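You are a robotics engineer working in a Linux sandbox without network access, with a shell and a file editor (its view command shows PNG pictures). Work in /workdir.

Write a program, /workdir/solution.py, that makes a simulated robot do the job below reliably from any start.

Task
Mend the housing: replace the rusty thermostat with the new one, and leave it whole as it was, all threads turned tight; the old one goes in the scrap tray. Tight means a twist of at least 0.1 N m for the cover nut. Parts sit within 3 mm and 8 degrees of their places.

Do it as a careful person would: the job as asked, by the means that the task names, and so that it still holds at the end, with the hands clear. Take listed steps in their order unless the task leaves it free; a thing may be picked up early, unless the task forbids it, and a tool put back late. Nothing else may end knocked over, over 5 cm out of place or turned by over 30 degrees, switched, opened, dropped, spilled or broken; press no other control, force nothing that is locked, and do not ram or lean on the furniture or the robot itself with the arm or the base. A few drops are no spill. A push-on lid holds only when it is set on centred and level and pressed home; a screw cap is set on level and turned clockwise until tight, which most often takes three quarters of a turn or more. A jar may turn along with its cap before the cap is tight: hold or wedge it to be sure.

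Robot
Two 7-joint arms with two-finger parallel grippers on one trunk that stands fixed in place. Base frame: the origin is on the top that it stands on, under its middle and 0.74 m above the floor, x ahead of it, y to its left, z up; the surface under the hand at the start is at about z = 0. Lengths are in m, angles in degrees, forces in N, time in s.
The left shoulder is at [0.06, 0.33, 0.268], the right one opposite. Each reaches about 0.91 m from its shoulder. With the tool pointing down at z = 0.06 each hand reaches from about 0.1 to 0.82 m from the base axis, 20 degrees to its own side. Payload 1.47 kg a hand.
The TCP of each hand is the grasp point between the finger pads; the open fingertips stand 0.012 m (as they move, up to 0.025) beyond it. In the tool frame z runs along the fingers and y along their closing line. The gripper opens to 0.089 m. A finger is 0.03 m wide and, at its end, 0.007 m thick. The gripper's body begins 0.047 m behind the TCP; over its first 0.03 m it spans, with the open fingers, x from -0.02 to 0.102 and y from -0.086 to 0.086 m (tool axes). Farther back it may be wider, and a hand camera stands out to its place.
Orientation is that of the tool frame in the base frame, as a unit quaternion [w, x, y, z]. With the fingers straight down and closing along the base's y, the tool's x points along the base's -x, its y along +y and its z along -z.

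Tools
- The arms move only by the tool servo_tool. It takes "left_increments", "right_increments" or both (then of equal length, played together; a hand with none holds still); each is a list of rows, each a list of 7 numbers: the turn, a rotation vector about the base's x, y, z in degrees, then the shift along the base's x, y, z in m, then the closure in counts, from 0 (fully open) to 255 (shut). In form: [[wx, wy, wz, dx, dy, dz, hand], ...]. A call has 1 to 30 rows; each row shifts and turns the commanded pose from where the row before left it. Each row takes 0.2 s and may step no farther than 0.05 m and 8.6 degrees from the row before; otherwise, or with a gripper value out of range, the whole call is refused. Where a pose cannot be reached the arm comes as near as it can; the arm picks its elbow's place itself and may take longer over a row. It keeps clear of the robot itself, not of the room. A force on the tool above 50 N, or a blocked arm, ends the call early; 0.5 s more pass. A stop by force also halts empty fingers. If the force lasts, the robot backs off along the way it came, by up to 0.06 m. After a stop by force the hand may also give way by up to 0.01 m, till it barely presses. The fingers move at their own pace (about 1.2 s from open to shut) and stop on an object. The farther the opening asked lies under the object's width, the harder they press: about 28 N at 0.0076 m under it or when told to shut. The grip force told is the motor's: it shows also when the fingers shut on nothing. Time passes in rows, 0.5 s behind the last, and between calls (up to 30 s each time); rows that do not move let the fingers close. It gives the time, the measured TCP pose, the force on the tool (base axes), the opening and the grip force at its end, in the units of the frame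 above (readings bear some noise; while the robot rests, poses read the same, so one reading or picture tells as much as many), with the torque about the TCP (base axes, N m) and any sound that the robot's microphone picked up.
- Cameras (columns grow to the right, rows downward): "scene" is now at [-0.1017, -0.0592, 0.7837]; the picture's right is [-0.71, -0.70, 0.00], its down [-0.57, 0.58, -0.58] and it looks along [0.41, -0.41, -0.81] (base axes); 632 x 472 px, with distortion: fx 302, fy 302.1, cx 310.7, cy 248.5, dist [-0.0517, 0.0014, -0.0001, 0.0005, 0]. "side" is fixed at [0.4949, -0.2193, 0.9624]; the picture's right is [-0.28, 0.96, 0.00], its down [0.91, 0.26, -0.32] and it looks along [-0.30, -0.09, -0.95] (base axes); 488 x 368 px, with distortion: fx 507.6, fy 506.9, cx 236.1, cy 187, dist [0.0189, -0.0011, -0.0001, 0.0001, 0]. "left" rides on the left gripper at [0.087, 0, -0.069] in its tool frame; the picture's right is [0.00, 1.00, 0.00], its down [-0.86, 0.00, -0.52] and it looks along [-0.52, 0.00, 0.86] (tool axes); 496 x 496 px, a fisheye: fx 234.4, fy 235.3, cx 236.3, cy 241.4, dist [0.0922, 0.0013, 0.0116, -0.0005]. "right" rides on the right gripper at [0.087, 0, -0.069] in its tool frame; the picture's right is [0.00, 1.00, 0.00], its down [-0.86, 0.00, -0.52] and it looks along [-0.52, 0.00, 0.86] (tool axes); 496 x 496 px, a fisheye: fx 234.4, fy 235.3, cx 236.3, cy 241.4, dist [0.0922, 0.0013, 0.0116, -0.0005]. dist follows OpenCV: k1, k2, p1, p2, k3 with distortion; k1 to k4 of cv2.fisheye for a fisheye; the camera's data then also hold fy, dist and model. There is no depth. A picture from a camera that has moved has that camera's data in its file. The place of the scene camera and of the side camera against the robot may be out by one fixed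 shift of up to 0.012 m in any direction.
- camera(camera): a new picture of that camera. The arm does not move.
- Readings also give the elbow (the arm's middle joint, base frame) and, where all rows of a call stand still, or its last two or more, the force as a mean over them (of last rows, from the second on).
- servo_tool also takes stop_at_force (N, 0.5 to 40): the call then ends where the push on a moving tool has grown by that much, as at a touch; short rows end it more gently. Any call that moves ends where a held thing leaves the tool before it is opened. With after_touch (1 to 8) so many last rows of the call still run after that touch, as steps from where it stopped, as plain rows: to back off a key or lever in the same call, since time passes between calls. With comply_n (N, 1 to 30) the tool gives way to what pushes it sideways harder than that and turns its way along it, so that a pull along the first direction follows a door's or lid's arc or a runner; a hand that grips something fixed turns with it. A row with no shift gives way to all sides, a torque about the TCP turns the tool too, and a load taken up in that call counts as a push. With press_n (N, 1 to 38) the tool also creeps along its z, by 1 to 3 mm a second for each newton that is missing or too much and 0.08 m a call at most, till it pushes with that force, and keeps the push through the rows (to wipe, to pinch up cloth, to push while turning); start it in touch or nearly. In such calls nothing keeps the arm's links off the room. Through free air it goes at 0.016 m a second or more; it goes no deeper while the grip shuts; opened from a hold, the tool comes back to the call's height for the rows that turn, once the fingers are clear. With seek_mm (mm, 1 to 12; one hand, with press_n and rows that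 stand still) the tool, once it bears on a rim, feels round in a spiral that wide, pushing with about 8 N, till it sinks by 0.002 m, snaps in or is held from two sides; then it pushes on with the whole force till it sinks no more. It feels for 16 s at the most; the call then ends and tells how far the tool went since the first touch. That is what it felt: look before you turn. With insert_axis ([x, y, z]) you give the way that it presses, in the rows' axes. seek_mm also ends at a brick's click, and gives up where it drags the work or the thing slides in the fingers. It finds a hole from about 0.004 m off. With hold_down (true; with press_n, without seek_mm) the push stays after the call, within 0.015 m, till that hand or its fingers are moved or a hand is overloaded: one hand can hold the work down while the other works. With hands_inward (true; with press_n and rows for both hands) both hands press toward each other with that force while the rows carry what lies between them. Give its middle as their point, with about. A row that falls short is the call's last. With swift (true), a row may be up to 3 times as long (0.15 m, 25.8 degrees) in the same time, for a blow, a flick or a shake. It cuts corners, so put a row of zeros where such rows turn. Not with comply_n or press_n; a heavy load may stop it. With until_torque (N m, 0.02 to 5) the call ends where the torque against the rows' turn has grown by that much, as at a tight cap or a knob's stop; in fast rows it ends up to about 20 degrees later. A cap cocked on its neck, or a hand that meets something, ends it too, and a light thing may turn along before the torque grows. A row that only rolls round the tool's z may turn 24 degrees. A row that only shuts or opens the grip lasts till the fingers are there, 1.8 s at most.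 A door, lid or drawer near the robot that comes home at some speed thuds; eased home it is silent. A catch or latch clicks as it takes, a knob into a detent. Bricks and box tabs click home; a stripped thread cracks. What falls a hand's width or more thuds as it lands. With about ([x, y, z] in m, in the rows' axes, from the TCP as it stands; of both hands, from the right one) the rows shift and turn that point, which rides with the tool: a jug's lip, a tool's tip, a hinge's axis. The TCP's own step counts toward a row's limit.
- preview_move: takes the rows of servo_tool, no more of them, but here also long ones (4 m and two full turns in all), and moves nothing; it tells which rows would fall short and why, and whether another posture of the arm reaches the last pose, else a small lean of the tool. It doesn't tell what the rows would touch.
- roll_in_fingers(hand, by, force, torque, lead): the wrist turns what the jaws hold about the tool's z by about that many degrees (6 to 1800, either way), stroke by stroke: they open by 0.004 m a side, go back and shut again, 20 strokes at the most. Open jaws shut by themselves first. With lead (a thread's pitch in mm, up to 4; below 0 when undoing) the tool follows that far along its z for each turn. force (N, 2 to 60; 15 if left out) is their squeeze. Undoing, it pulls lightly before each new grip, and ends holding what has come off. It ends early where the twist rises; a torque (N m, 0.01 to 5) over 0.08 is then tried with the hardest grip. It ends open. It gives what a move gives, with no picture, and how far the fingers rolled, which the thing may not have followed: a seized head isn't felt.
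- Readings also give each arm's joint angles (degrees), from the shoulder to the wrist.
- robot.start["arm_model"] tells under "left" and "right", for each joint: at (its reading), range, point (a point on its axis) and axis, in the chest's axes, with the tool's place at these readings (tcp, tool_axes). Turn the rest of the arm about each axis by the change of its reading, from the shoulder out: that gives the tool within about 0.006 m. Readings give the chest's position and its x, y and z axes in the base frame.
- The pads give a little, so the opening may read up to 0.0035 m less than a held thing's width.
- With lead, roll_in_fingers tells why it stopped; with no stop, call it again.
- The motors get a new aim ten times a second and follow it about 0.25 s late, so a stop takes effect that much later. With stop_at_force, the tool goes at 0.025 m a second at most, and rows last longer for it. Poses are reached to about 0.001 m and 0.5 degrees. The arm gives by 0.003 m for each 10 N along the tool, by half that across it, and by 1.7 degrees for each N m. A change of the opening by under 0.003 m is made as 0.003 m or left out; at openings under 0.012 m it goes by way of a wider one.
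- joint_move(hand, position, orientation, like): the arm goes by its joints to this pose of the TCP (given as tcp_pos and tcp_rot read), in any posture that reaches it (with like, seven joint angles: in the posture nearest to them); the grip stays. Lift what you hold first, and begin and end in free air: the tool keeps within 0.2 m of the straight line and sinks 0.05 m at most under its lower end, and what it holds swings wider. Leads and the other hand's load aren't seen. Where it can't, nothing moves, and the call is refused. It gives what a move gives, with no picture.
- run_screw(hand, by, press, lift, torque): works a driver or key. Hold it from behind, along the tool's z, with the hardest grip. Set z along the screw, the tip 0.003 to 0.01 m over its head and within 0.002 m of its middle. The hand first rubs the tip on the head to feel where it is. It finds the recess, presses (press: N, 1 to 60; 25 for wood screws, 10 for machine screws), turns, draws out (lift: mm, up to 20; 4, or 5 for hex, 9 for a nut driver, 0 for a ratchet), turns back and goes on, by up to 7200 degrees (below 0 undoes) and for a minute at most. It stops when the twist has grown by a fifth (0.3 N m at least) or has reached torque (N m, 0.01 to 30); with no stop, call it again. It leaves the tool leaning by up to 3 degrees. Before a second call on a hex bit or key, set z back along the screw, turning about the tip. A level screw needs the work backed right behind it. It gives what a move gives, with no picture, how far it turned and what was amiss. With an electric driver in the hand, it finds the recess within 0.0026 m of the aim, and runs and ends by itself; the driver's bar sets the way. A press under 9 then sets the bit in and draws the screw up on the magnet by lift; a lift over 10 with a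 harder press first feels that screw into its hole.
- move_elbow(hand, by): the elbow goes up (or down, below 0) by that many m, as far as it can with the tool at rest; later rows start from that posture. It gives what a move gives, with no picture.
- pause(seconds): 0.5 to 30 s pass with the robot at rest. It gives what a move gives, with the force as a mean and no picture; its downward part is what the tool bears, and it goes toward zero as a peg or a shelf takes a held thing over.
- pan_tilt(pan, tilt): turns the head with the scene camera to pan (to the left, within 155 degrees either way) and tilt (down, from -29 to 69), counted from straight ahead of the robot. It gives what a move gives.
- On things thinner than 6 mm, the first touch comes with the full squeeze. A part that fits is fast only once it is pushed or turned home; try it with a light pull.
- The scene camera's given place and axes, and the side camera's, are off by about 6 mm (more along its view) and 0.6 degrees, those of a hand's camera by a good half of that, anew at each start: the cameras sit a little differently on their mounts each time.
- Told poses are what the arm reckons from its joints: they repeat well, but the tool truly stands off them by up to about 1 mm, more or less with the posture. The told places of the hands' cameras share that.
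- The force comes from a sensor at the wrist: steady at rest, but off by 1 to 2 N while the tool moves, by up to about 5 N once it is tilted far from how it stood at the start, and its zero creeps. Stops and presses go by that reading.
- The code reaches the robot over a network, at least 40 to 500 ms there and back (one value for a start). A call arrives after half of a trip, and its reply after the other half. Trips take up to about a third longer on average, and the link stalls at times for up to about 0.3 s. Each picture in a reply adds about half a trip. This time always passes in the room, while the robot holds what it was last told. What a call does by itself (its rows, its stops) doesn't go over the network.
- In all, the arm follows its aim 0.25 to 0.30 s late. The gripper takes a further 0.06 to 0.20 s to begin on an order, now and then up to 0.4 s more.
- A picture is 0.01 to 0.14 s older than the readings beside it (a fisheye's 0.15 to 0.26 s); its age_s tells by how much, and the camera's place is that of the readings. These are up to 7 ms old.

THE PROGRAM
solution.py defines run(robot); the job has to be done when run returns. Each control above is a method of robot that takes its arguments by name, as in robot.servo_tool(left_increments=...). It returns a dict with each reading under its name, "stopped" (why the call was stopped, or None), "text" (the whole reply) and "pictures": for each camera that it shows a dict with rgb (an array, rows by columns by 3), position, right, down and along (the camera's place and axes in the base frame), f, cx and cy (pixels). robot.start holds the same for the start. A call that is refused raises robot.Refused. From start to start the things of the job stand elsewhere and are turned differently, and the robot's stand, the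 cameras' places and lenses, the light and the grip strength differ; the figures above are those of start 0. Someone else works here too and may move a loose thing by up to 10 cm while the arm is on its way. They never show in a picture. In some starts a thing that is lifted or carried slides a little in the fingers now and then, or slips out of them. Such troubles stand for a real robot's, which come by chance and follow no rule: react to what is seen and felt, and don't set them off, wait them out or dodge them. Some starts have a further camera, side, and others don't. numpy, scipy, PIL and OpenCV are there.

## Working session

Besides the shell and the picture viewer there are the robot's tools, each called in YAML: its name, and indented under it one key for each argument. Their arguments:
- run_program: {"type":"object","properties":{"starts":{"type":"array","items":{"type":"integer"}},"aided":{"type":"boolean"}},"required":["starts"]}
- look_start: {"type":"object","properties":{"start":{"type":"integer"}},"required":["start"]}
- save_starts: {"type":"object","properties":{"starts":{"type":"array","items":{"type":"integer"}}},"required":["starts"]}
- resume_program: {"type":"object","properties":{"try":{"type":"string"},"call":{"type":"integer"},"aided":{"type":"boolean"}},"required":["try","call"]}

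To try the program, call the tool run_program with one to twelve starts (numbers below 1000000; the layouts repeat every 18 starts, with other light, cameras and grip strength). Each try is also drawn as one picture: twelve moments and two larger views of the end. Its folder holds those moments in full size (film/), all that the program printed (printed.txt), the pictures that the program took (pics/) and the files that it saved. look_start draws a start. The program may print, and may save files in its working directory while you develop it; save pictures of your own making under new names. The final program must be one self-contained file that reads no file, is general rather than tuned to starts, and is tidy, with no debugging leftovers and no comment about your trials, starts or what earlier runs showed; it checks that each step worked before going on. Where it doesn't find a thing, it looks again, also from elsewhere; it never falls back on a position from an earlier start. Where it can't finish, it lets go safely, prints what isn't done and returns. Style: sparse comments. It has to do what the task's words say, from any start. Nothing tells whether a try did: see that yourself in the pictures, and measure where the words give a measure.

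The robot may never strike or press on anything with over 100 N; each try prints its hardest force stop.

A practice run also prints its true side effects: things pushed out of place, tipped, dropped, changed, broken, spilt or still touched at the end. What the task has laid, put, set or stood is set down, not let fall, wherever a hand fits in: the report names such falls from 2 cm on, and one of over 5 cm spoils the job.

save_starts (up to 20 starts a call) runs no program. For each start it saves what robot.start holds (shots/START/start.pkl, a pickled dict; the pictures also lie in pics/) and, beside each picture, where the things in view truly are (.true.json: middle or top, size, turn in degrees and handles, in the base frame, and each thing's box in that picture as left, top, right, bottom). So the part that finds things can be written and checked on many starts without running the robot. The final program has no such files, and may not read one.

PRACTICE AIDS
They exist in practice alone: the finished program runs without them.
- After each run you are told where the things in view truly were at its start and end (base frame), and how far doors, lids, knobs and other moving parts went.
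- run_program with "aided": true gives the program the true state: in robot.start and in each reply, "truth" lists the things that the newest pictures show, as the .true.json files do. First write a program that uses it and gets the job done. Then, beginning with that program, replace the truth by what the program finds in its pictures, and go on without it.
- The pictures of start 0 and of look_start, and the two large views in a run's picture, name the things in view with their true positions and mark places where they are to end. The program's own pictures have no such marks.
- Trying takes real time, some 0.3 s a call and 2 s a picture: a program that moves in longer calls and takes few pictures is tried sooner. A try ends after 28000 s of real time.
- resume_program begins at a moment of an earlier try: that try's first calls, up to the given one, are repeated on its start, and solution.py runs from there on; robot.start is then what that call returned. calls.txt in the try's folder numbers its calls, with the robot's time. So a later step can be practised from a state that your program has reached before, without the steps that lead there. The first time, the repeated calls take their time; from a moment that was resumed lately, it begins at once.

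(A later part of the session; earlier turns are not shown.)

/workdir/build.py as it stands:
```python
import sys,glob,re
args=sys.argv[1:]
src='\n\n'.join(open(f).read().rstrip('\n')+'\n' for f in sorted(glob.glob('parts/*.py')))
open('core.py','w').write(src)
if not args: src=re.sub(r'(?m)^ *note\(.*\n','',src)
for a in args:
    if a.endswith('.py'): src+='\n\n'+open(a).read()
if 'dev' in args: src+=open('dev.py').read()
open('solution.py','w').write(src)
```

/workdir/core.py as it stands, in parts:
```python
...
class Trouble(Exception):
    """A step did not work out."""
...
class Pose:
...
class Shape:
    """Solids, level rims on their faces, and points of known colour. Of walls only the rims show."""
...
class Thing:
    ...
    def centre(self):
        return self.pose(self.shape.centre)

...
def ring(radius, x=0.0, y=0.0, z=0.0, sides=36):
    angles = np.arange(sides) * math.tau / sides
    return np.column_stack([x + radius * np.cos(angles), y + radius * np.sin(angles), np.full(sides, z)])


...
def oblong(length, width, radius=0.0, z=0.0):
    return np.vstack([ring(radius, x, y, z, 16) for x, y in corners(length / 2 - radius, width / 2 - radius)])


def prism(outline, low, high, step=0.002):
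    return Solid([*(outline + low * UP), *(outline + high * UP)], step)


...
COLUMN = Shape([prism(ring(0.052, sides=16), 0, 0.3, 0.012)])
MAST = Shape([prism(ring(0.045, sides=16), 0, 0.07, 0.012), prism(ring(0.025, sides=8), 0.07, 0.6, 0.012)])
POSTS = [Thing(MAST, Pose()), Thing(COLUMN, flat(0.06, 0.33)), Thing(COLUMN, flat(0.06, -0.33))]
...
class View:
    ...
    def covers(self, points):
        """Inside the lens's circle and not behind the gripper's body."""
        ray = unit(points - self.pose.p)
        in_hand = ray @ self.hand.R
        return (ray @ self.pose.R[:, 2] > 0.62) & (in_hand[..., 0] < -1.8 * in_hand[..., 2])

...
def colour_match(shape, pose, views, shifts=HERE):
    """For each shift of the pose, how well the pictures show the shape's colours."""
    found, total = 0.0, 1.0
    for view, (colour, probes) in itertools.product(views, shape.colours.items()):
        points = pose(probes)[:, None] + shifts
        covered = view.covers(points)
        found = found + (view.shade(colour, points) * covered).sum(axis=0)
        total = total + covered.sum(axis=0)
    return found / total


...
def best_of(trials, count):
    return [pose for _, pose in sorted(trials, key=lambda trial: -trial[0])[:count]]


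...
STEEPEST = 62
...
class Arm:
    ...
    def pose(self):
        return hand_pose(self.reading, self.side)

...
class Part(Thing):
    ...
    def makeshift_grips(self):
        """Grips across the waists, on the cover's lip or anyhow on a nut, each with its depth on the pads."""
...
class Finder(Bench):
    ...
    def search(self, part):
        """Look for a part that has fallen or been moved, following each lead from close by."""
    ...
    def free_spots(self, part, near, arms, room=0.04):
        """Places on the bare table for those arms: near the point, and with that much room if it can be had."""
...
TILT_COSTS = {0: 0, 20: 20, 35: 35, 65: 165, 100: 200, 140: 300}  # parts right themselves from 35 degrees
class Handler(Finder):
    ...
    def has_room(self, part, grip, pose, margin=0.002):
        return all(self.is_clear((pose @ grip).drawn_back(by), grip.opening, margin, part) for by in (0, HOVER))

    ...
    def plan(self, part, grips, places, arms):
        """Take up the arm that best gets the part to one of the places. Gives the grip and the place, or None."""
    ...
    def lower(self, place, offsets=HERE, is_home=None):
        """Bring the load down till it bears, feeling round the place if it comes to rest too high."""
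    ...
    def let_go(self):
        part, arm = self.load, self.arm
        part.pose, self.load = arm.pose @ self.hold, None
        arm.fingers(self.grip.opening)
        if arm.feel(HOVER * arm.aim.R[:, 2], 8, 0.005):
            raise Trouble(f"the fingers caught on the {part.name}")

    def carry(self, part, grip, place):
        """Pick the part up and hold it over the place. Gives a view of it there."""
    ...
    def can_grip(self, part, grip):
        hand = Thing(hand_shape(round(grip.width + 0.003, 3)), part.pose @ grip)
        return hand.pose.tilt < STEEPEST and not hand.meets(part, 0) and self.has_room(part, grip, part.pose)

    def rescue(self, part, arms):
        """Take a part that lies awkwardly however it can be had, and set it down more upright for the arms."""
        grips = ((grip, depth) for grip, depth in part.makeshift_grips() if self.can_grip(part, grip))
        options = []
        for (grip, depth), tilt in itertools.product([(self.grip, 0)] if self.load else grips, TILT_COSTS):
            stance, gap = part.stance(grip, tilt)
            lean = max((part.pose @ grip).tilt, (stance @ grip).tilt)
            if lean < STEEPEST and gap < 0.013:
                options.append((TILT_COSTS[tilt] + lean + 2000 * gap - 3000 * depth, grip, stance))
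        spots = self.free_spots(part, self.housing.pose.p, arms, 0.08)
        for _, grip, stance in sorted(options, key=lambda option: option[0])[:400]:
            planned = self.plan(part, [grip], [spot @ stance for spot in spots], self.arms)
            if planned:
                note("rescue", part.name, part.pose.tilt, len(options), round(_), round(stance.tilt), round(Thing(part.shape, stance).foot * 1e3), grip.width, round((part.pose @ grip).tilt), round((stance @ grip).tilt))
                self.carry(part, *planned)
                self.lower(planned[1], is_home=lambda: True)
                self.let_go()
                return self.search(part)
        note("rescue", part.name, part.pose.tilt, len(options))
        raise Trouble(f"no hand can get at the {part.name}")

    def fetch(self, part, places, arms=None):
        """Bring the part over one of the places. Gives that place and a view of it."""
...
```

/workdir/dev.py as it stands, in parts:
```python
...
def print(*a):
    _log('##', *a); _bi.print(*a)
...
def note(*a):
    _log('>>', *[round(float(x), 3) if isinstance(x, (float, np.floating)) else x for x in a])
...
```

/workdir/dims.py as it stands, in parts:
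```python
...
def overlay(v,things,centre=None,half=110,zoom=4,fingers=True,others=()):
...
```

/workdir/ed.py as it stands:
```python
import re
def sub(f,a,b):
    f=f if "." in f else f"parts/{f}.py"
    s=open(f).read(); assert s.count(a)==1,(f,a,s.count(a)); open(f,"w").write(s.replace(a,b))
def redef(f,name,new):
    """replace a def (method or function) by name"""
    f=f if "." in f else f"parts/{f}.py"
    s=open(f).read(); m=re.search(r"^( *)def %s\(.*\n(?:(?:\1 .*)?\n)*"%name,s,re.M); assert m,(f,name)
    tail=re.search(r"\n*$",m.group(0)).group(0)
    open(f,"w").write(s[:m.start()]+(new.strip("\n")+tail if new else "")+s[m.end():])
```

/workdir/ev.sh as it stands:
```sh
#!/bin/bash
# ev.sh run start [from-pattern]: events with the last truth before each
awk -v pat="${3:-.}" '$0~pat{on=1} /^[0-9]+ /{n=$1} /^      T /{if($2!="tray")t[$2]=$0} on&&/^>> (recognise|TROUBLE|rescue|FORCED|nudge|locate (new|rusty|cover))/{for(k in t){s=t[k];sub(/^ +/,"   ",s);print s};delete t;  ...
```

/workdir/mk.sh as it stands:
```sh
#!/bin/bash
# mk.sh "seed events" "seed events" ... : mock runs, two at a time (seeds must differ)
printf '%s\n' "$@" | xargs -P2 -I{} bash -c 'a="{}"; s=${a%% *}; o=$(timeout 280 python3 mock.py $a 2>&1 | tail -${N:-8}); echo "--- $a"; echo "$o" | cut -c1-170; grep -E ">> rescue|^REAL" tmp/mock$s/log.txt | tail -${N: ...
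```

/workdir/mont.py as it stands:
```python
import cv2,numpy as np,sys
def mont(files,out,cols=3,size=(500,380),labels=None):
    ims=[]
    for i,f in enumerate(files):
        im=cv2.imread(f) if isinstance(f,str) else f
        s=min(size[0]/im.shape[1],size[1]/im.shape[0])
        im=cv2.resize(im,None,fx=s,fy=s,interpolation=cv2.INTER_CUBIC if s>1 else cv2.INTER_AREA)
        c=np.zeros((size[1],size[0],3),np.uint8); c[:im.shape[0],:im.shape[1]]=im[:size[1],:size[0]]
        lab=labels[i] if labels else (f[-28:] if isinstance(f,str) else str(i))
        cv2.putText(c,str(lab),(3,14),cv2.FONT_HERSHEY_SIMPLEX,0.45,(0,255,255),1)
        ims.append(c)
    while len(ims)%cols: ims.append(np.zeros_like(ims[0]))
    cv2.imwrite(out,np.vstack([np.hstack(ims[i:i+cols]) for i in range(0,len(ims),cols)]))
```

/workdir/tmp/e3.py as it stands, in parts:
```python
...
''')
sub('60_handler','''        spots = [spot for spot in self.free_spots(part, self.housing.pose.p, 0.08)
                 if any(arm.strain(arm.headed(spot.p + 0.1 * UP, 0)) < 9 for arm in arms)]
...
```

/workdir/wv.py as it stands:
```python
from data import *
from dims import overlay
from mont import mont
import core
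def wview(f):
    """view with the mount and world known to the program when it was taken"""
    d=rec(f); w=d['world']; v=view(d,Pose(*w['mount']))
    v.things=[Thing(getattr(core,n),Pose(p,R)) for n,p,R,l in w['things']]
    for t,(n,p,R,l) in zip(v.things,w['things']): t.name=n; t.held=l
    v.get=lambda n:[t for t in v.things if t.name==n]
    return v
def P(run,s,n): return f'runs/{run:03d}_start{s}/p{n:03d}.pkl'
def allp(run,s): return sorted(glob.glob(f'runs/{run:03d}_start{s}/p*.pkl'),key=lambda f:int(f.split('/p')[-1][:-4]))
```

```bash
cd /workdir && ./ev.sh 28 207 "STEP seat" | head -70
```

```text
311 locate new [140.74 54.91 25.21] yaw -146.118 tilt 14.755 a 0.695
321 TROUBLE stopped in row 8 (right hand): the held thing left the tool; the commanded pose is now the measured on
336 recognise new [188.24 -9.16 154.85] 12.726 0.0
349 recognise new [51.66 57.43 23.21] 65.869 0.746
357 rescue new 65.869 125 31 0 0 0.053 43 35
363 locate new [51.51 57.17 23.59] yaw 125.695 tilt 65.514 a 0.607
366 TROUBLE the fingers met something at the new
383 recognise new [51.88 57.55 22.78] 66.632 0.668
396 recognise new [51.67 57.4 23.15] 66.445 0.74
406 rescue new 66.445 140 31 0 0 0.053 43 35
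413 locate new [51.86 57.12 23.82] yaw 124.079 tilt 66.499 a 0.65
415 TROUBLE the fingers met something at the new
430 recognise new [51.62 57.21 22.53] 66.036 0.69
443 recognise new [51.67 57.39 23.24] 66.243 0.744
460 rescue new 66.243 140 33 0 0 0.053 39 45
467 locate new [51.14 56.97 23.69] yaw 125.108 tilt 65.953 a 0.59
467 TROUBLE the hand has no room at the new
482 recognise new [52. 57.39 22.99] 66.81 0.694
495 recognise new [51.73 57.35 23.19] 66.773 0.738
516 rescue new 66.773 140 43 0 0 0.053 37 55
523 locate new [51.31 56.95 23.82] yaw 124.651 tilt 66.493 a 0.618
526 TROUBLE the fingers met something at the new
541 recognise new [51.85 57.31 23.08] 67.307 0.692
554 recognise new [51.52 57.31 23.11] 65.997 0.738
576 rescue new 65.997 132 44 20 0 0.053 36 35
583 locate new [51.96 57.16 23.7 ] yaw 125.088 tilt 65.987 a 0.654
583 TROUBLE the hand has no room at the new
598 recognise new [51.81 57.2 22.79] 67.165 0.697
611 recognise new [51.72 57.23 23.23] 66.437 0.755
637 rescue new 66.437 133 47 20 0 0.053 39 25
644 locate new [51.82 57.24 23.73] yaw 124.082 tilt 66.116 a 0.637
646 TROUBLE the fingers met something at the new
661 recognise new [51.77 57.22 22.69] 66.754 0.676
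674 recognise new [52.01 57.28 23.57] 66.742 0.748
990 rescue new 66.742 147
990 TROUBLE no hand can get at the new
1004 recognise new [51.71 57.47 23.03] 66.968 0.685
1017 recognise new [51.7 57.36 23.39] 66.605 0.748
1329 rescue new 66.605 147
1329 TROUBLE no hand can get at the new
1343 recognise new [51.79 57.41 23.07] 66.941 0.667
1356 recognise new [51.85 57.45 23.24] 66.468 0.743
1668 rescue new 66.468 147
1668 TROUBLE no hand can get at the new
1682 recognise new [51.92 57.36 23.26] 67.619 0.688
1695 recognise new [51.89 57.49 23.41] 66.496 0.753
1778 rescue new 66.496 147 66 20 12 0.031 21 35
1785 locate new [52.16 57.32 23.78] yaw 124.149 tilt 66.334 a 0.646
1823 recognise new [ 237.97 -231.75 25.76] 37.713 0.489
1836 recognise new [ 241.01 -229.93 23.49] 0.176 0.937
1847 locate new [ 240.93 -229.92 24. ] yaw -126.547 tilt 0.0 a 0.755
1878 locate new [211.09 -69.27 57. ] yaw 179.474 tilt 0.0 a 0.695
1878 locate new [211.09 -69.27 57. ] yaw 179.468 tilt 0.0 a 0.695
1887 locate new [210.98 -69.11 57. ] yaw -179.149 tilt 0.0 a 0.706
1895 locate cover [ 409.53 -269.94 31. ] yaw 59.938 tilt 0.0 a 0.638
1915 locate cover [210.78 -69.19 93. ] yaw 90.032 tilt 0.0 a 0.675
1915 locate cover [210.8 -69.18 93. ] yaw 89.931 tilt 0.0 a 0.676
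```

```bash
cd /workdir && grep -m1 "^112 " runs/028_start211/log.txt | cut -c150-600; grep -E "^(365|366|415|526|646) " runs/028_start207/log.txt | sed 's/ j \[[^]]*\]//' | cut -c1-210; sed -n '/^674 /,/^990 /p' runs/028_start207/log.txt | grep preview | sed 's/^[0-9]* //; s/[0-9.]\+/N/g' | cut -c1-150 | sort | uniq -c | sort -rn | head -5; python3 - <<'EOF'
from wv import *
fs=[f for f in allp(28,207) if 336<int(f.split('/p')[-1][:-4])<=363]
print(fs)
ims=[]
for f in fs:
    v=wview(f); t=v.get('NEW')[0]
    ims.append(cv2.resize(overlay(v,v.get('MAST'),np.array([.03,.03,.02]),110,2),(400,400)))
cv2.imwrite('tmp/a.png',np.hstack(ims[:4]))
EOF
```

```text
8, 165, -23, 54, -63] stops so far: 1, the hardest at 50 N | stopped in row 7 (right hand): the force on the tool passed its limit at 50 N (the readings are from after the stop); the commanded pose is now the measured one
365 servo l n2 g76  t 579.4 [0.0829, 0.053, 0.0642] yaw 99.0 tilt 42.0 F [0.2, -0.2, -0.1] Tz -0.02 w 0.0625 0.0 
366 servo l n11 g76 {'stop_at_force': 5} t 582.2 [0.0717, 0.0572, 0.0498] yaw 98.9 tilt 42.0 F [-0.2, -0.3, 0.3] Tz -0.05 w 0.0625 0.1 
415 servo r n10 g76 {'stop_at_force': 5} t 665.2 [0.0716, 0.0566, 0.0501] yaw -82.2 tilt 43.1 F [-0.5, -0.6, 0.3] Tz -0.03 w 0.062 0.0 right hand out of reach, approached as far as the arm can: row 9 (row 9: th
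526 servo r n10 g76 {'stop_at_force': 5} t 819.7 [0.0661, 0.067, 0.0472] yaw 105.4 tilt 36.3 F [-1.0, -0.1, 0.5] Tz 0.02 w 0.0628 0.1 right hand out of reach, approached as far as the arm can: row 8 (row 8: the
646 servo r n11 g76 {'stop_at_force': 5} t 982.9 [0.0682, 0.0627, 0.0482] yaw -78.3 tilt 38.6 F [-0.4, 0.0, 0.6] Tz 0.03 w 0.0628 0.2 
     44 preview right every row is in reach
     44 preview left every row is in reach
     39 preview right right hand would fall short: row N, N, N, N, N, N, N, N, N (row N: the arm would meet the other arm; short by N m and N degrees; no clea
     27 preview right right hand would fall short: row N, N, N, N, N, N, N (row N: the arm would meet the other arm; short by N m and N degrees; no clear post
     27 preview left left hand would fall short: row N (row N: the arm would meet the robot's body; short by N m and N degrees; no clear posture reaches the l
['runs/028_start207/p341.pkl', 'runs/028_start207/p345.pkl', 'runs/028_start207/p349.pkl', 'runs/028_start207/p363.pkl']
```

View /workdir/tmp/a.png

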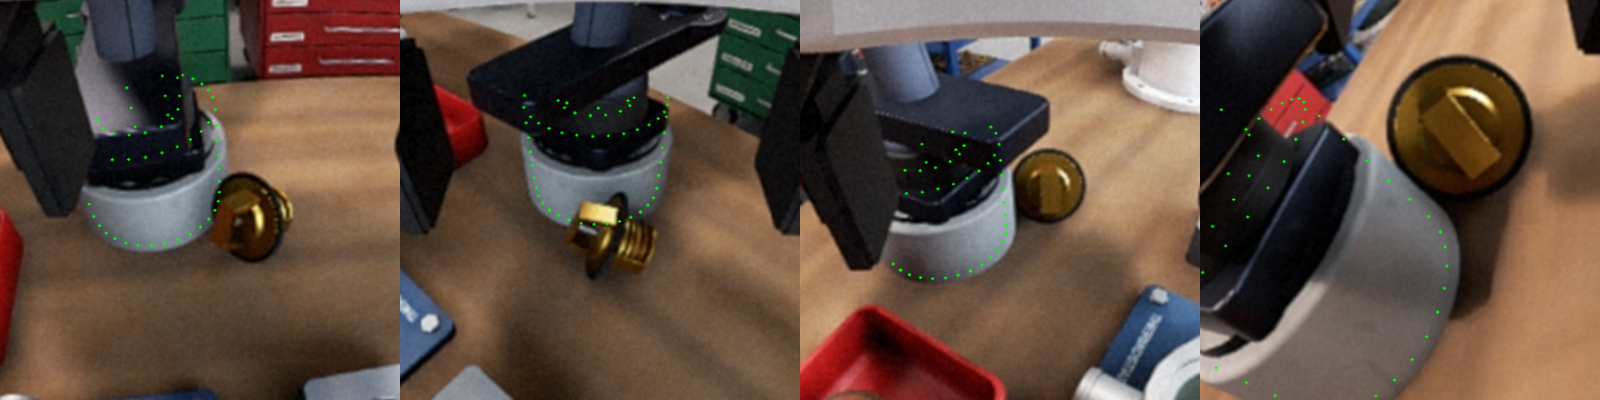

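```bash
cd /workdir && grep -E "^(366|646) " runs/028_start207/log.txt | cut -c130-500; python3 - <<'EOF'
from wv import *
fs=[P(28,207,n) for n in (341,345,349)]+[f for f in allp(28,207) if 322<int(f.split('/p')[-1][:-4])<=336]
M=Thing(Shape([prism(ring(0.05, sides=32), 0, 0.045, 0.004),prism(oblong(.07,.12)+[-.005,0,0],.09,.105,.004)]),Pose())
ims=[]
for f in fs:
    v=wview(f)
    ims.append(cv2.resize(overlay(v,[M],np.array([0,0,.07]),100,2),(400,400)))
cv2.imwrite('tmp/a.png',np.vstack([np.hstack(ims[:3]),np.hstack(ims[3:6])]))
EOF
```

```text
5 0.1 j [35, 9, 31, 146, 28, 61, -36] 
 0.2 j [34, 16, 39, 140, 42, 44, -65] 
```

View /workdir/tmp/a.png

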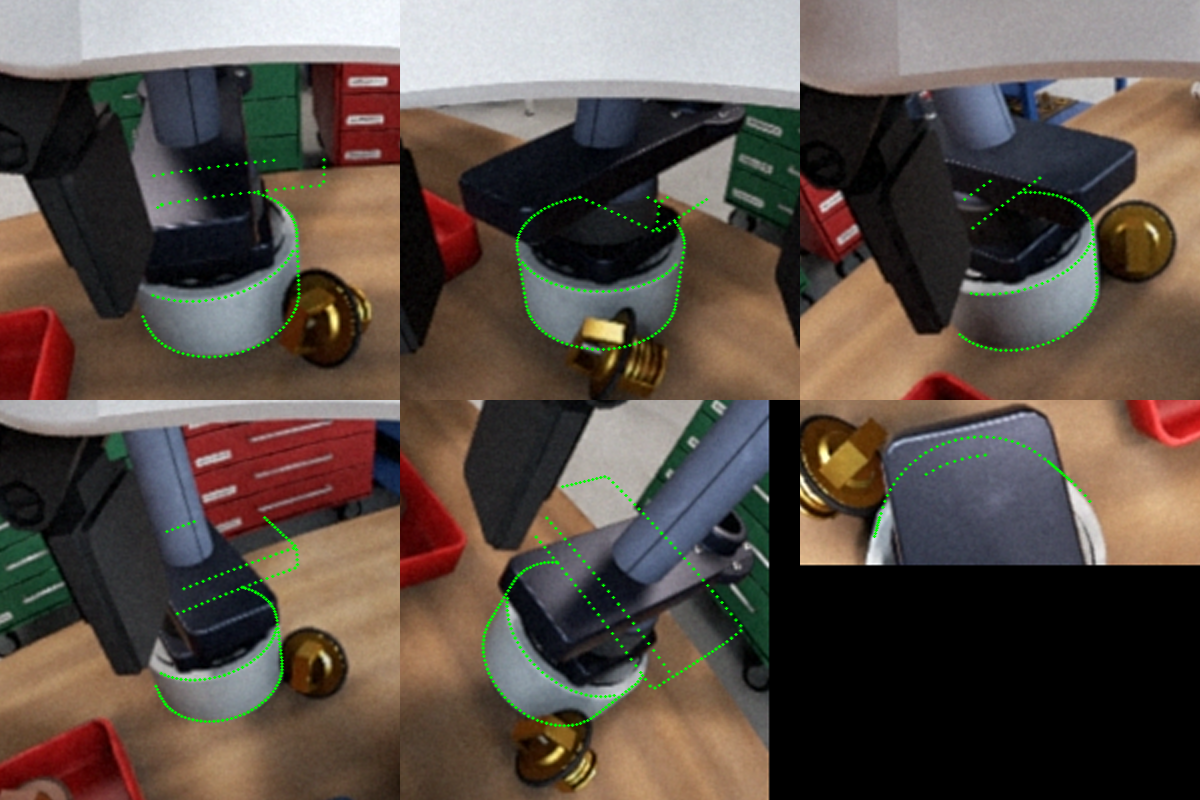

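```bash
cd /workdir && cat > tmp/e4.py <<'EOF'
import sys; sys.path.insert(0,'/workdir')
from ed import *
sub('07_models','''MAST = Shape([prism(ring(0.045, sides=16), 0, 0.07, 0.012), prism(ring(0.025, sides=8), 0.07, 0.6, 0.012)])''',
'''MAST = Shape([prism(ring(0.053, sides=16), 0, 0.06, 0.012), prism(oblong(0.11, 0.055), 0.06, 0.1, 0.012),
              prism(ring(0.025, sides=8), 0.1, 0.6, 0.012)])''')
sub('20_fit','''    found, total = 0.0, 1.0
    for view, (colour''','''    found, total = np.zeros(len(shifts)), 1.0
    for view, (colour''')
redef('60_handler','rescue','''
    def rescue(self, part, arms):
        """Take a part that lies awkwardly however it can be had, and set it down more upright for the arms."""
        grips = ((grip, 3000 * depth + 20 * self.has_room(part, grip, part.pose, 0.006))
                 for grip, depth in part.makeshift_grips() if self.can_grip(part, grip))
        options = []
        for (grip, worth), tilt in itertools.product([(self.grip, 0)] if self.load else grips, TILT_COSTS):
            stance, gap = part.stance(grip, tilt)
            lean = max((part.pose @ grip).tilt, (stance @ grip).tilt)
            if lean < STEEPEST and gap < 0.013:
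                options.append((worth - TILT_COSTS[tilt] - lean - 2000 * gap, (grip, stance)))
        spots = self.free_spots(part, self.housing.pose.p, arms, 0.08)
        for grip, stance in best_of(options, 400):
            if planned := self.plan(part, [grip], [spot @ stance for spot in spots], self.arms):
                note("rescue", part.name, part.pose.tilt, len(options), 0, round(stance.tilt), round(Thing(part.shape, stance).foot * 1e3), grip.width, round((part.pose @ grip).tilt), round((stance @ grip).tilt))
                self.carry(part, *planned)
                self.lower(planned[1], is_home=lambda: True)
                self.let_go()
                return self.search(part)
        note("rescue", part.name, part.pose.tilt, len(options))
        raise Trouble(f"no hand can get at the {part.name}")
''')
EOF
python3 tmp/e4.py; python3 build.py dev; N=4 ./mk.sh "41 drop1:1 drop4:2" "52 drop3:1 drop5:2"; python3 build.py force.py dev
```

```text
--- 41 drop1:1 drop4:2
Trying to take a nut off: the held thing left the tool
Trying to put the rusty thermostat in the scrap tray: the held thing left the tool
The thermostat is replaced and the housing is closed tight.
MOCK 41 ['drop1:1', 'drop4:2'] OK t 1037
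>> rescue rusty thermostat 124.804 2072 0 35 6 0.031 44 50
>> rescue rusty thermostat 65.972 1191 0 20 0 0.053 27 25
>> rescue nut 94.051 264 0 35 5 0.014 29 30
REAL 123 CPU 120 MB 462
--- 52 drop3:1 drop5:2
Trying to seat the new thermostat: the held thing left the tool
MOCK: let fall new thermostat 0.006269202738192445
The thermostat is replaced and the housing is closed tight.
MOCK 52 ['drop3:1', 'drop5:2'] OK t 1021
>> rescue new thermostat 125.259 2386 0 35 8 0.031 35 60
>> rescue new thermostat 65.748 1479 0 0 0 0.053 31 35
>> rescue cover 106.964 241 0 35 0 0.009 52 55
REAL 172 CPU 171 MB 419
```

run_program:
  starts: [146,147,148,149,150,151,152,153,154,155,158,159]
  aided: true

```text
start 146: the program ran to its end; ended at 1518 s after 801 calls; force stops 0; side effects: none; picture: runs/029_start146/film.png
truly, at the start (base frame, m): new thermostat middle [0.304, 0.069, 0.032], turned 136.0 degrees; outlet cover middle [0.26, -0.02, 0.093], turned -90.0 degrees; cover nut middle [0.26, 0.028, 0.099], turned -90.0 degrees; cover nut middle [0.26, -0.068, 0.099], turned -90.0 degrees; rusty thermostat middle [0.26, -0.02, 0.057], turned -90.0 degrees; stat scrap top [0.193, -0.219, 0.004], turned -63.0 degrees; thermostat housing leaflet middle [0.52, -0.107, 0.133], turned -70.0 degrees; scrap tray middle [0.193, -0.219, 0.018], turned -63.0 degrees
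truly, at the end (base frame, m): new thermostat middle [0.26, -0.021, 0.057], turned 91.0 degrees; outlet cover middle [0.26, -0.02, 0.093], turned -90.0 degrees; cover nut middle [0.26, 0.028, 0.099], turned 80.0 degrees; cover nut middle [0.26, -0.068, 0.099], turned 85.0 degrees; rusty thermostat middle [0.197, -0.218, 0.028], turned -122.0 degrees; stat scrap top [0.196, -0.218, 0.004], turned -63.0 degrees; blue banded camshaft middle [0.319, 0.52, 0.033], turned -90.0 degrees; red banded camshaft middle [0.383, 0.52, 0.033], turned -90.0 degrees; bearing bridge middle [0.257, 0.563, 0.009], turned 0.0 degrees; bearing bridge middle [0.207, 0.563, 0.009], turned 0.0 degrees; flange nut middle [0.257, 0.447, 0.007], turned -90.0 degrees; flange nut middle [0.207, 0.447, 0.007], turned -90.0 degrees; flange nut middle [0.257, 0.401, 0.007], turned -90.0 degrees; flange nut middle [0.207, 0.401, 0.007], turned -90.0 degrees
Trying to take the cover off: forced drop
Trying to put the rusty thermostat in the scrap tray: forced drop
Trying to seat the new thermostat: forced drop
The thermostat is replaced and the housing is closed tight.

start 147: the program ran to its end; ended at 2317 s after 1474 calls; force stops 0; side effects: none; picture: runs/029_start147/film.png
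truly, at the start (base frame, m): new thermostat middle [0.16, -0.114, 0.024], turned -55.0 degrees; outlet cover middle [0.26, -0.02, 0.093], turned -90.0 degrees; cover nut middle [0.26, 0.028, 0.099], turned -90.0 degrees; cover nut middle [0.26, -0.068, 0.099], turned -90.0 degrees; rusty thermostat middle [0.26, -0.02, 0.057], turned -90.0 degrees; stat scrap top [0.316, -0.254, 0.004], turned -83.0 degrees; thermostat housing leaflet middle [0.55, 0.035, 0.133], turned -79.0 degrees; scrap tray middle [0.316, -0.254, 0.018], turned -83.0 degrees
truly, at the end (base frame, m): new thermostat middle [0.26, -0.02, 0.057], turned -91.0 degrees; outlet cover middle [0.26, -0.02, 0.093], turned -90.0 degrees; cover nut middle [0.368, 0.068, 0.007], turned 33.0 degrees; cover nut middle [0.382, 0.058, 0.007], turned 152.0 degrees; rusty thermostat middle [0.318, -0.256, 0.028], turned -82.0 degrees; stat scrap top [0.316, -0.254, 0.004], turned -83.0 degrees; blue banded camshaft middle [0.319, 0.52, 0.033], turned -90.0 degrees; red banded camshaft middle [0.383, 0.52, 0.033], turned -90.0 degrees; bearing bridge middle [0.257, 0.563, 0.009], turned 0.0 degrees; bearing bridge middle [0.207, 0.563, 0.009], turned 0.0 degrees
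Trying to take a nut off: forced drop
Trying to seat the new thermostat: forced drop
Trying to put the cover back on: forced drop
Trying to put a nut back on and turn it tight: the nut is not where it was
Trying to put a nut back on and turn it tight: no hand can get at the nut
Trying to put a nut back on and turn it tight: the fingers met something at the nut
Trying to put a nut back on and turn it tight: the fingers met something at the nut
Trying to put a nut back on and turn it tight: the fingers met something at the nut
Trying to put a nut back on and turn it tight: the fingers met something at the nut
Trying to put a nut back on and turn it tight: the fingers met something at the nut
Trying to put a nut back on and turn it tight: the fingers met something at the nut
Trying to put a nut back on and turn it tight: the fingers met something at the nut
Trying to put a nut back on and turn it tight: the fingers met something at the nut
Trying to put a nut back on and turn it tight: the fingers met something at the nut
Trying to put a nut back on and turn it tight: the fingers met something at the nut
Stopped: could not find the nut
Not done: find the nut; put a nut back on and turn it tight; put a nut back on and turn it tight

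start 148: the program ran to its end; ended at 1734 s after 1091 calls; force stops 1, the hardest at 50 N; side effects: none; picture: runs/029_start148/film.png
truly, at the start (base frame, m): new thermostat middle [0.356, -0.112, 0.024], turned 65.0 degrees; outlet cover middle [0.26, -0.02, 0.093], turned -90.0 degrees; cover nut middle [0.26, 0.028, 0.099], turned -90.0 degrees; cover nut middle [0.26, -0.068, 0.099], turned -90.0 degrees; rusty thermostat middle [0.26, -0.02, 0.057], turned -90.0 degrees; stat scrap top [0.131, -0.089, 0.004], turned -97.0 degrees; thermostat housing leaflet middle [0.563, 0.074, 0.133], turned -86.0 degrees; scrap tray middle [0.131, -0.089, 0.018], turned -97.0 degrees
truly, at the end (base frame, m): new thermostat middle [0.261, -0.02, 0.057], turned 91.0 degrees; outlet cover middle [0.261, -0.02, 0.093], turned -90.0 degrees; cover nut middle [0.26, 0.028, 0.099], turned 82.0 degrees; cover nut middle [0.26, -0.068, 0.099], turned 84.0 degrees; rusty thermostat middle [0.13, -0.088, 0.028], turned -37.0 degrees; stat scrap top [0.13, -0.089, 0.004], turned -97.0 degrees; blue banded camshaft middle [0.319, 0.52, 0.033], turned -90.0 degrees; red banded camshaft middle [0.383, 0.52, 0.033], turned -90.0 degrees; bearing bridge middle [0.257, 0.563, 0.009], turned 0.0 degrees; bearing bridge middle [0.207, 0.563, 0.009], turned 0.0 degrees; flange nut middle [0.257, 0.447, 0.007], turned -90.0 degrees; flange nut middle [0.207, 0.447, 0.007], turned -90.0 degrees; flange nut middle [0.257, 0.401, 0.007], turned -90.0 degrees; flange nut middle [0.207, 0.401, 0.007], turned -90.0 degrees
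Trying to take a nut off: forced drop
Trying to take a nut off: stopped in row 3 (right hand): the force on the tool passed its limit at 50 N (the readings are from after the stop); the commanded pose is now the measured one
Trying to put a nut back on and turn it tight: the nut was sliding out of the fingers
Trying to put a nut back on and turn it tight: forced drop
Trying to put a nut back on and turn it tight: the fingers met something at the nut
The thermostat is replaced and the housing is closed tight.

start 149: the program ran to its end; ended at 1774 s after 1193 calls; force stops 0; side effects: none; picture: runs/029_start149/film.png
truly, at the start (base frame, m): new thermostat middle [0.368, 0.217, 0.024], turned -55.0 degrees; outlet cover middle [0.26, -0.02, 0.093], turned -90.0 degrees; cover nut middle [0.26, 0.028, 0.099], turned -90.0 degrees; cover nut middle [0.26, -0.068, 0.099], turned -90.0 degrees; rusty thermostat middle [0.26, -0.02, 0.057], turned -90.0 degrees; stat scrap top [0.221, -0.253, 0.004], turned -88.0 degrees; thermostat housing leaflet middle [0.552, -0.132, 0.133], turned -87.0 degrees; scrap tray middle [0.221, -0.253, 0.018], turned -88.0 degrees; flange nut middle [0.257, 0.401, 0.007], turned -90.0 degrees
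truly, at the end (base frame, m): new thermostat middle [0.261, -0.02, 0.057], turned -90.0 degrees; outlet cover middle [0.26, -0.02, 0.093], turned -90.0 degrees; cover nut middle [0.26, 0.028, 0.099], turned 82.0 degrees; cover nut middle [0.26, -0.068, 0.099], turned 144.0 degrees; rusty thermostat middle [0.221, -0.254, 0.028], turned 122.0 degrees; stat scrap top [0.221, -0.253, 0.004], turned -88.0 degrees; blue banded camshaft middle [0.319, 0.52, 0.033], turned -90.0 degrees; red banded camshaft middle [0.383, 0.52, 0.033], turned -90.0 degrees; bearing bridge middle [0.257, 0.563, 0.009], turned 0.0 degrees; bearing bridge middle [0.207, 0.563, 0.009], turned 0.0 degrees; flange nut middle [0.257, 0.447, 0.007], turned -90.0 degrees; flange nut middle [0.207, 0.447, 0.007], turned -90.0 degrees; flange nut middle [0.257, 0.401, 0.007], turned -90.0 degrees; flange nut middle [0.207, 0.401, 0.007], turned -90.0 degrees
Trying to take the cover off: forced drop
Trying to put the rusty thermostat in the scrap tray: forced drop
Trying to put the rusty thermostat in the scrap tray: the right hand fell short
Trying to seat the new thermostat: forced drop
Trying to put a nut back on and turn it tight: forced drop
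The thermostat is replaced and the housing is closed tight.

start 150: the program ran to its end; ended at 1990 s after 1125 calls; force stops 0; side effects: none; picture: runs/029_start150/film.png
truly, at the start (base frame, m): new thermostat middle [0.187, 0.172, 0.025], turned 99.0 degrees; outlet cover middle [0.26, -0.02, 0.093], turned -90.0 degrees; cover nut middle [0.26, 0.028, 0.099], turned -90.0 degrees; cover nut middle [0.26, -0.068, 0.099], turned -90.0 degrees; stat scrap top [0.128, -0.111, 0.004], turned -64.0 degrees; thermostat housing leaflet middle [0.495, -0.036, 0.133], turned -95.0 degrees; scrap tray middle [0.128, -0.111, 0.018], turned -64.0 degrees
truly, at the end (base frame, m): new thermostat middle [0.26, -0.02, 0.057], turned -91.0 degrees; outlet cover middle [0.26, -0.02, 0.093], turned 90.0 degrees; cover nut middle [0.26, 0.028, 0.099], turned 81.0 degrees; cover nut middle [0.26, -0.068, 0.099], turned 143.0 degrees; rusty thermostat middle [0.129, -0.112, 0.028], turned -125.0 degrees; stat scrap top [0.128, -0.111, 0.004], turned -64.0 degrees; blue banded camshaft middle [0.319, 0.52, 0.033], turned -90.0 degrees; red banded camshaft middle [0.383, 0.52, 0.033], turned -90.0 degrees; bearing bridge middle [0.257, 0.563, 0.009], turned 0.0 degrees; bearing bridge middle [0.207, 0.563, 0.009], turned 0.0 degrees; flange nut middle [0.257, 0.447, 0.007], turned -90.0 degrees; flange nut middle [0.207, 0.447, 0.007], turned -90.0 degrees; flange nut middle [0.257, 0.401, 0.007], turned -90.0 degrees; flange nut middle [0.207, 0.401, 0.007], turned -90.0 degrees
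Trying to take a nut off: forced drop
Trying to take the cover off: forced drop
Trying to take the cover off: the cover is not where it was
Trying to seat the new thermostat: forced drop
Trying to put the cover back on: forced drop
Trying to put the cover back on: stopped in row 9 (left hand): the held thing left the tool; the commanded pose is now the measured one
The thermostat is replaced and the housing is closed tight.

start 151: the program ran to its end; ended at 1977 s after 1084 calls; force stops 0; side effects: none; picture: runs/029_start151/film.png
truly, at the start (base frame, m): new thermostat middle [0.341, 0.035, 0.024], turned -23.0 degrees; outlet cover middle [0.26, -0.02, 0.093], turned -90.0 degrees; cover nut middle [0.26, 0.028, 0.099], turned -90.0 degrees; cover nut middle [0.26, -0.068, 0.099], turned -90.0 degrees; rusty thermostat middle [0.26, -0.02, 0.057], turned -90.0 degrees; stat scrap top [0.124, -0.16, 0.004], turned -85.0 degrees; thermostat housing leaflet middle [0.509, 0.075, 0.133], turned -95.0 degrees; scrap tray middle [0.124, -0.16, 0.018], turned -85.0 degrees
truly, at the end (base frame, m): 
Trying to take a nut off: the nut did not go into its place
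Trying to put the rusty thermostat in the scrap tray: forced drop
Trying to put the cover back on: the cover is not where it was
Trying to put the cover back on: forced drop
Trying to put a nut back on and turn it tight: forced drop
Trying to put a nut back on and turn it tight: no hand can get at the nut
Trying to put a nut back on and turn it tight: no hand can get at the nut
Trying to put a nut back on and turn it tight: no hand can get at the nut
Trying to put a nut back on and turn it tight: no hand can get at the nut
Trying to put a nut back on and turn it tight: no hand can get at the nut
Trying to put a nut back on and turn it tight: no hand can get at the nut
Trying to put a nut back on and turn it tight: no hand can get at the nut
Trying to put a nut back on and turn it tight: no hand can get at the nut
Trying to put a nut back on and turn it tight: no hand can get at the nut
Trying to put a nut back on and turn it tight: no hand can get at the nut
Trying to put a nut back on and turn it tight: no hand can get at the nut
Stopped: could not put a nut back on and turn it tight
Not done: put a nut back on and turn it tight; put a nut back on and turn it tight

start 152: the program ran to its end; ended at 1557 s after 904 calls; force stops 0; side effects: none; picture: runs/029_start152/film.png
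truly, at the start (base frame, m): new thermostat middle [0.174, 0.139, 0.024], turned -71.0 degrees; outlet cover middle [0.26, -0.02, 0.093], turned -90.0 degrees; cover nut middle [0.26, 0.028, 0.099], turned -90.0 degrees; cover nut middle [0.26, -0.068, 0.099], turned -90.0 degrees; stat scrap top [0.151, -0.185, 0.004], turned -116.0 degrees; thermostat housing leaflet middle [0.547, -0.127, 0.133], turned -90.0 degrees; scrap tray middle [0.151, -0.185, 0.018], turned -116.0 degrees; flange nut middle [0.257, 0.401, 0.007], turned -90.0 degrees; flange nut middle [0.207, 0.401, 0.007], turned -90.0 degrees; flange nut middle [0.257, 0.447, 0.007], turned -90.0 degrees; red banded camshaft middle [0.383, 0.52, 0.033], turned -90.0 degrees; flange nut middle [0.207, 0.447, 0.007], turned -90.0 degrees; blue banded camshaft middle [0.319, 0.52, 0.033], turned -90.0 degrees
truly, at the end (base frame, m): new thermostat middle [0.261, -0.02, 0.057], turned -90.0 degrees; outlet cover middle [0.26, -0.02, 0.093], turned -90.0 degrees; cover nut middle [0.26, 0.028, 0.099], turned 81.0 degrees; cover nut middle [0.26, -0.068, 0.099], turned 83.0 degrees; rusty thermostat middle [0.151, -0.186, 0.028], turned -25.0 degrees; stat scrap top [0.151, -0.185, 0.004], turned -116.0 degrees; blue banded camshaft middle [0.319, 0.52, 0.033], turned -90.0 degrees; red banded camshaft middle [0.383, 0.52, 0.033], turned -90.0 degrees; bearing bridge middle [0.257, 0.563, 0.009], turned 0.0 degrees; bearing bridge middle [0.207, 0.563, 0.009], turned 0.0 degrees; flange nut middle [0.257, 0.447, 0.007], turned -90.0 degrees; flange nut middle [0.207, 0.447, 0.007], turned -90.0 degrees; flange nut middle [0.257, 0.401, 0.007], turned -90.0 degrees; flange nut middle [0.207, 0.401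, 0.007], turned -90.0 degrees
Trying to take the cover off: forced drop
Trying to take the cover off: stopped in row 8 (right hand): the held thing left the tool; the commanded pose is now the measured one
Trying to seat the new thermostat: forced drop
Trying to put the cover back on: the cover was sliding out of the fingers
Trying to put the cover back on: forced drop
Trying to put the cover back on: the cover was sliding out of the fingers
The thermostat is replaced and the housing is closed tight.

start 153: the program ran to its end; ended at 2715 s after 1655 calls; force stops 0; side effects: none; picture: runs/029_start153/film.png
truly, at the start (base frame, m): new thermostat middle [0.14, 0.054, 0.025], turned 125.0 degrees; outlet cover middle [0.21, -0.07, 0.093], turned -90.0 degrees; cover nut middle [0.21, -0.022, 0.099], turned -90.0 degrees; cover nut middle [0.21, -0.118, 0.099], turned -90.0 degrees; stat scrap top [0.071, -0.155, 0.004], turned -92.0 degrees; thermostat housing leaflet middle [0.44, 0.036, 0.133], turned -83.0 degrees
truly, at the end (base frame, m): new thermostat middle [0.21, -0.07, 0.057], turned -86.0 degrees; outlet cover middle [0.209, -0.069, 0.093], turned -90.0 degrees; cover nut middle [0.21, -0.022, 0.099], turned 63.0 degrees; cover nut middle [0.21, -0.118, 0.099], turned 83.0 degrees; rusty thermostat middle [0.071, -0.149, 0.028], turned 121.0 degrees; stat scrap top [0.07, -0.149, 0.004], turned -89.0 degrees; blue banded camshaft middle [0.269, 0.47, 0.033], turned -90.0 degrees; red banded camshaft middle [0.333, 0.47, 0.033], turned -90.0 degrees; bearing bridge middle [0.207, 0.513, 0.009], turned 0.0 degrees; bearing bridge middle [0.157, 0.513, 0.009], turned 0.0 degrees; flange nut middle [0.207, 0.397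, 0.007], turned -90.0 degrees; flange nut middle [0.157, 0.397, 0.007], turned -90.0 degrees; flange nut middle [0.207, 0.351, 0.007], turned -90.0 degrees
Trying to take a nut off: forced drop
Trying to take the cover off: forced drop
Trying to put the rusty thermostat in the scrap tray: forced drop
Trying to put the rusty thermostat in the scrap tray: the fingers met something at the rusty thermostat
Trying to seat the new thermostat: forced drop
Trying to seat the new thermostat: the fingers did not get hold of the new thermostat
Trying to put the cover back on: forced drop
Trying to put a nut back on and turn it tight: the nut is not where it was
Trying to put a nut back on and turn it tight: forced drop
The thermostat is replaced and the housing is closed tight.

start 154: the program ran to its end; ended at 1568 s after 1097 calls; force stops 1, the hardest at 61 N; side effects: none; picture: runs/029_start154/film.png
truly, at the start (base frame, m): new thermostat middle [0.085, 0.103, 0.024], turned 95.0 degrees; outlet cover middle [0.26, -0.02, 0.093], turned -90.0 degrees; cover nut middle [0.26, 0.028, 0.099], turned -90.0 degrees; cover nut middle [0.26, -0.068, 0.099], turned -90.0 degrees; rusty thermostat middle [0.26, -0.02, 0.057], turned -90.0 degrees; stat scrap top [0.154, -0.164, 0.004], turned -60.0 degrees; thermostat housing leaflet middle [0.448, -0.044, 0.133], turned -101.0 degrees; scrap tray middle [0.154, -0.164, 0.018], turned -60.0 degrees
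truly, at the end (base frame, m): new thermostat middle [0.261, -0.02, 0.057], turned -91.0 degrees; outlet cover middle [0.26, -0.02, 0.093], turned -90.0 degrees; cover nut middle [0.26, 0.028, 0.099], turned 82.0 degrees; cover nut middle [0.26, -0.068, 0.099], turned 84.0 degrees; rusty thermostat middle [0.155, -0.164, 0.028], turned -30.0 degrees; stat scrap top [0.154, -0.164, 0.004], turned -60.0 degrees; blue banded camshaft middle [0.319, 0.518, 0.033], turned -90.0 degrees; red banded camshaft middle [0.383, 0.525, 0.033], turned -90.0 degrees; bearing bridge middle [0.257, 0.563, 0.009], turned 0.0 degrees; bearing bridge middle [0.207, 0.563, 0.009], turned 0.0 degrees; flange nut middle [0.257, 0.447, 0.007], turned -90.0 degrees; flange nut middle [0.207, 0.447, 0.007], turned -90.0 degrees; flange nut middle [0.257, 0.401, 0.007], turned -90.0 degrees; flange nut middle [0.207, 0.401, 0.007], turned -90.0 degrees
Trying to seat the new thermostat: the fingers did not get hold of the new thermostat
Trying to seat the new thermostat: forced drop
Trying to seat the new thermostat: stopped in row 28 (left hand): the force on the tool passed its limit at 61 N (the readings are from after the stop); the commanded pose is now the measured one
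Trying to seat the new thermostat: the left hand fell short
Trying to seat the new thermostat: the left hand fell short
Trying to seat the new thermostat: the left hand fell short
The thermostat is replaced and the housing is closed tight.

start 155: the program ran to its end; ended at 1858 s after 1120 calls; force stops 0; side effects: none; picture: runs/029_start155/film.png
truly, at the start (base frame, m): new thermostat middle [0.106, -0.067, 0.024], turned -155.0 degrees; outlet cover middle [0.26, -0.02, 0.093], turned -90.0 degrees; cover nut middle [0.26, 0.028, 0.099], turned -90.0 degrees; cover nut middle [0.26, -0.068, 0.099], turned -90.0 degrees; rusty thermostat middle [0.26, -0.02, 0.057], turned -90.0 degrees; stat scrap top [0.227, -0.217, 0.004], turned -91.0 degrees; thermostat housing leaflet middle [0.491, 0.009, 0.133], turned -101.0 degrees; scrap tray middle [0.227, -0.217, 0.018], turned -91.0 degrees
truly, at the end (base frame, m): new thermostat middle [0.26, -0.02, 0.057], turned -90.0 degrees; outlet cover middle [0.261, -0.02, 0.093], turned -90.0 degrees; cover nut middle [0.26, 0.028, 0.099], turned -158.0 degrees; cover nut middle [0.26, -0.068, 0.099], turned -35.0 degrees; rusty thermostat middle [0.226, -0.218, 0.028], turned -153.0 degrees; stat scrap top [0.227, -0.217, 0.004], turned -91.0 degrees; blue banded camshaft middle [0.319, 0.52, 0.033], turned -90.0 degrees; red banded camshaft middle [0.383, 0.52, 0.033], turned -90.0 degrees; bearing bridge middle [0.257, 0.563, 0.009], turned 0.0 degrees; bearing bridge middle [0.207, 0.563, 0.009], turned 0.0 degrees; flange nut middle [0.257, 0.447, 0.007], turned -90.0 degrees; flange nut middle [0.207, 0.447, 0.007], turned -90.0 degrees; flange nut middle [0.257, 0.401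, 0.007], turned -90.0 degrees; flange nut middle [0.207, 0.401, 0.007], turned -90.0 degrees
Trying to take a nut off: forced drop
Trying to take the cover off: forced drop
Trying to put the cover back on: forced drop
Trying to put a nut back on and turn it tight: the fingers caught on the nut
Trying to put a nut back on and turn it tight: forced drop
The thermostat is replaced and the housing is closed tight.

start 158: the program ran to its end; ended at 2272 s after 1203 calls; force stops 0; side effects: none; picture: runs/029_start158/film.png
truly, at the start (base frame, m): new thermostat middle [0.076, -0.174, 0.024], turned -43.0 degrees; outlet cover middle [0.21, -0.17, 0.093], turned -90.0 degrees; cover nut middle [0.21, -0.122, 0.099], turned -90.0 degrees; cover nut middle [0.21, -0.218, 0.099], turned -90.0 degrees; stat scrap top [0.207, -0.366, 0.004], turned -121.0 degrees; thermostat housing leaflet middle [0.521, -0.216, 0.133], turned -87.0 degrees; scrap tray middle [0.207, -0.366, 0.018], turned -121.0 degrees
truly, at the end (base frame, m): new thermostat middle [-0.087, 0.131, 0.023], turned 31.0 degrees; outlet cover middle [0.35, 0.12, 0.031], turned -90.0 degrees; cover nut middle [0.35, -0.001, 0.007], turned 60.0 degrees; cover nut middle [0.321, -0.119, 0.007], turned 0.0 degrees; rusty thermostat middle [0.205, -0.365, 0.028], turned -92.0 degrees; stat scrap top [0.207, -0.366, 0.004], turned -121.0 degrees; blue banded camshaft middle [0.269, 0.37, 0.033], turned -90.0 degrees; red banded camshaft middle [0.333, 0.37, 0.033], turned -90.0 degrees; bearing bridge middle [0.207, 0.413, 0.009], turned 0.0 degrees; bearing bridge middle [0.157, 0.413, 0.009], turned 0.0 degrees; scrap tray middle [0.207, -0.366, 0.018], turned -121.0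 degrees
Trying to seat the new thermostat: forced drop
Trying to seat the new thermostat: no hand can get at the new thermostat
Trying to seat the new thermostat: no hand can get at the new thermostat
Trying to seat the new thermostat: no hand can get at the new thermostat
Trying to seat the new thermostat: no hand can get at the new thermostat
Trying to seat the new thermostat: no hand can get at the new thermostat
Trying to seat the new thermostat: no hand can get at the new thermostat
Trying to seat the new thermostat: no hand can get at the new thermostat
Trying to seat the new thermostat: no hand can get at the new thermostat
Trying to seat the new thermostat: no hand can get at the new thermostat
Trying to seat the new thermostat: no hand can get at the new thermostat
Trying to seat the new thermostat: no hand can get at the new thermostat
Stopped: could not seat the new thermostat
Not done: seat the new thermostat; put the cover back on; put a nut back on and turn it tight; put a nut back on and turn it tight

start 159: the program ran to its end; ended at 1354 s after 849 calls; force stops 0; side effects: none; picture: runs/029_start159/film.png
truly, at the start (base frame, m): new thermostat middle [0.093, -0.097, 0.024], turned -141.0 degrees; outlet cover middle [0.21, -0.07, 0.093], turned -90.0 degrees; cover nut middle [0.21, -0.022, 0.099], turned -90.0 degrees; cover nut middle [0.21, -0.118, 0.099], turned -90.0 degrees; stat scrap top [0.236, -0.244, 0.004], turned -92.0 degrees; thermostat housing leaflet middle [0.487, -0.063, 0.133], turned -75.0 degrees; scrap tray middle [0.236, -0.244, 0.018], turned -92.0 degrees
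truly, at the end (base frame, m): new thermostat middle [0.21, -0.07, 0.057], turned -86.0 degrees; outlet cover middle [0.21, -0.07, 0.093], turned 90.0 degrees; cover nut middle [0.21, -0.022, 0.099], turned -39.0 degrees; cover nut middle [0.21, -0.118, 0.099], turned 84.0 degrees; rusty thermostat middle [0.234, -0.245, 0.028], turned -62.0 degrees; stat scrap top [0.236, -0.244, 0.004], turned -92.0 degrees; blue banded camshaft middle [0.269, 0.47, 0.033], turned -90.0 degrees; red banded camshaft middle [0.333, 0.47, 0.033], turned -90.0 degrees; bearing bridge middle [0.207, 0.513, 0.009], turned 0.0 degrees; bearing bridge middle [0.157, 0.513, 0.009], turned 0.0 degrees; flange nut middle [0.207, 0.397, 0.007], turned -90.0 degrees; flange nut middle [0.157, 0.397, 0.007], turned -90.0 degrees; flange nut middle [0.207, 0.351, 0.007], turned -90.0 degrees
Trying to take the cover off: the cover did not come up
Trying to set the cover down: forced drop
Trying to put a nut back on and turn it tight: the fingers did not get hold of the nut
Trying to put a nut back on and turn it tight: the hand has no room at the nut
The thermostat is replaced and the housing is closed tight.
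```

```bash
cd /workdir && cp -r parts tmp/parts_029; grep -n -B3 "locate cover" runs/028_start210/log.txt | grep camera; python3 - <<'EOF'
from wv import *
ims=[]
fs=allp(28,215)
c=[]
for f in fs:
    v=wview(f); t=v.get('COVER')
    if t and np.linalg.norm(t[0].centre-v.pose.p)<.2 and v.covers(t[0].centre[None])[0]: c.append(f)
print(len(c))
for f in c[:3]+c[-9:]:
    v=wview(f); t=v.get('COVER')[0]
    ims.append(cv2.resize(overlay(v,[],t.centre,100,2),(380,380)))
cv2.imwrite('tmp/a.png',np.vstack([np.hstack(ims[:4]),np.hstack(ims[4:8])]))
EOF
```

```text
241-225 camera right
267-246 camera right
391-351 camera right
413-369 camera right
17
```

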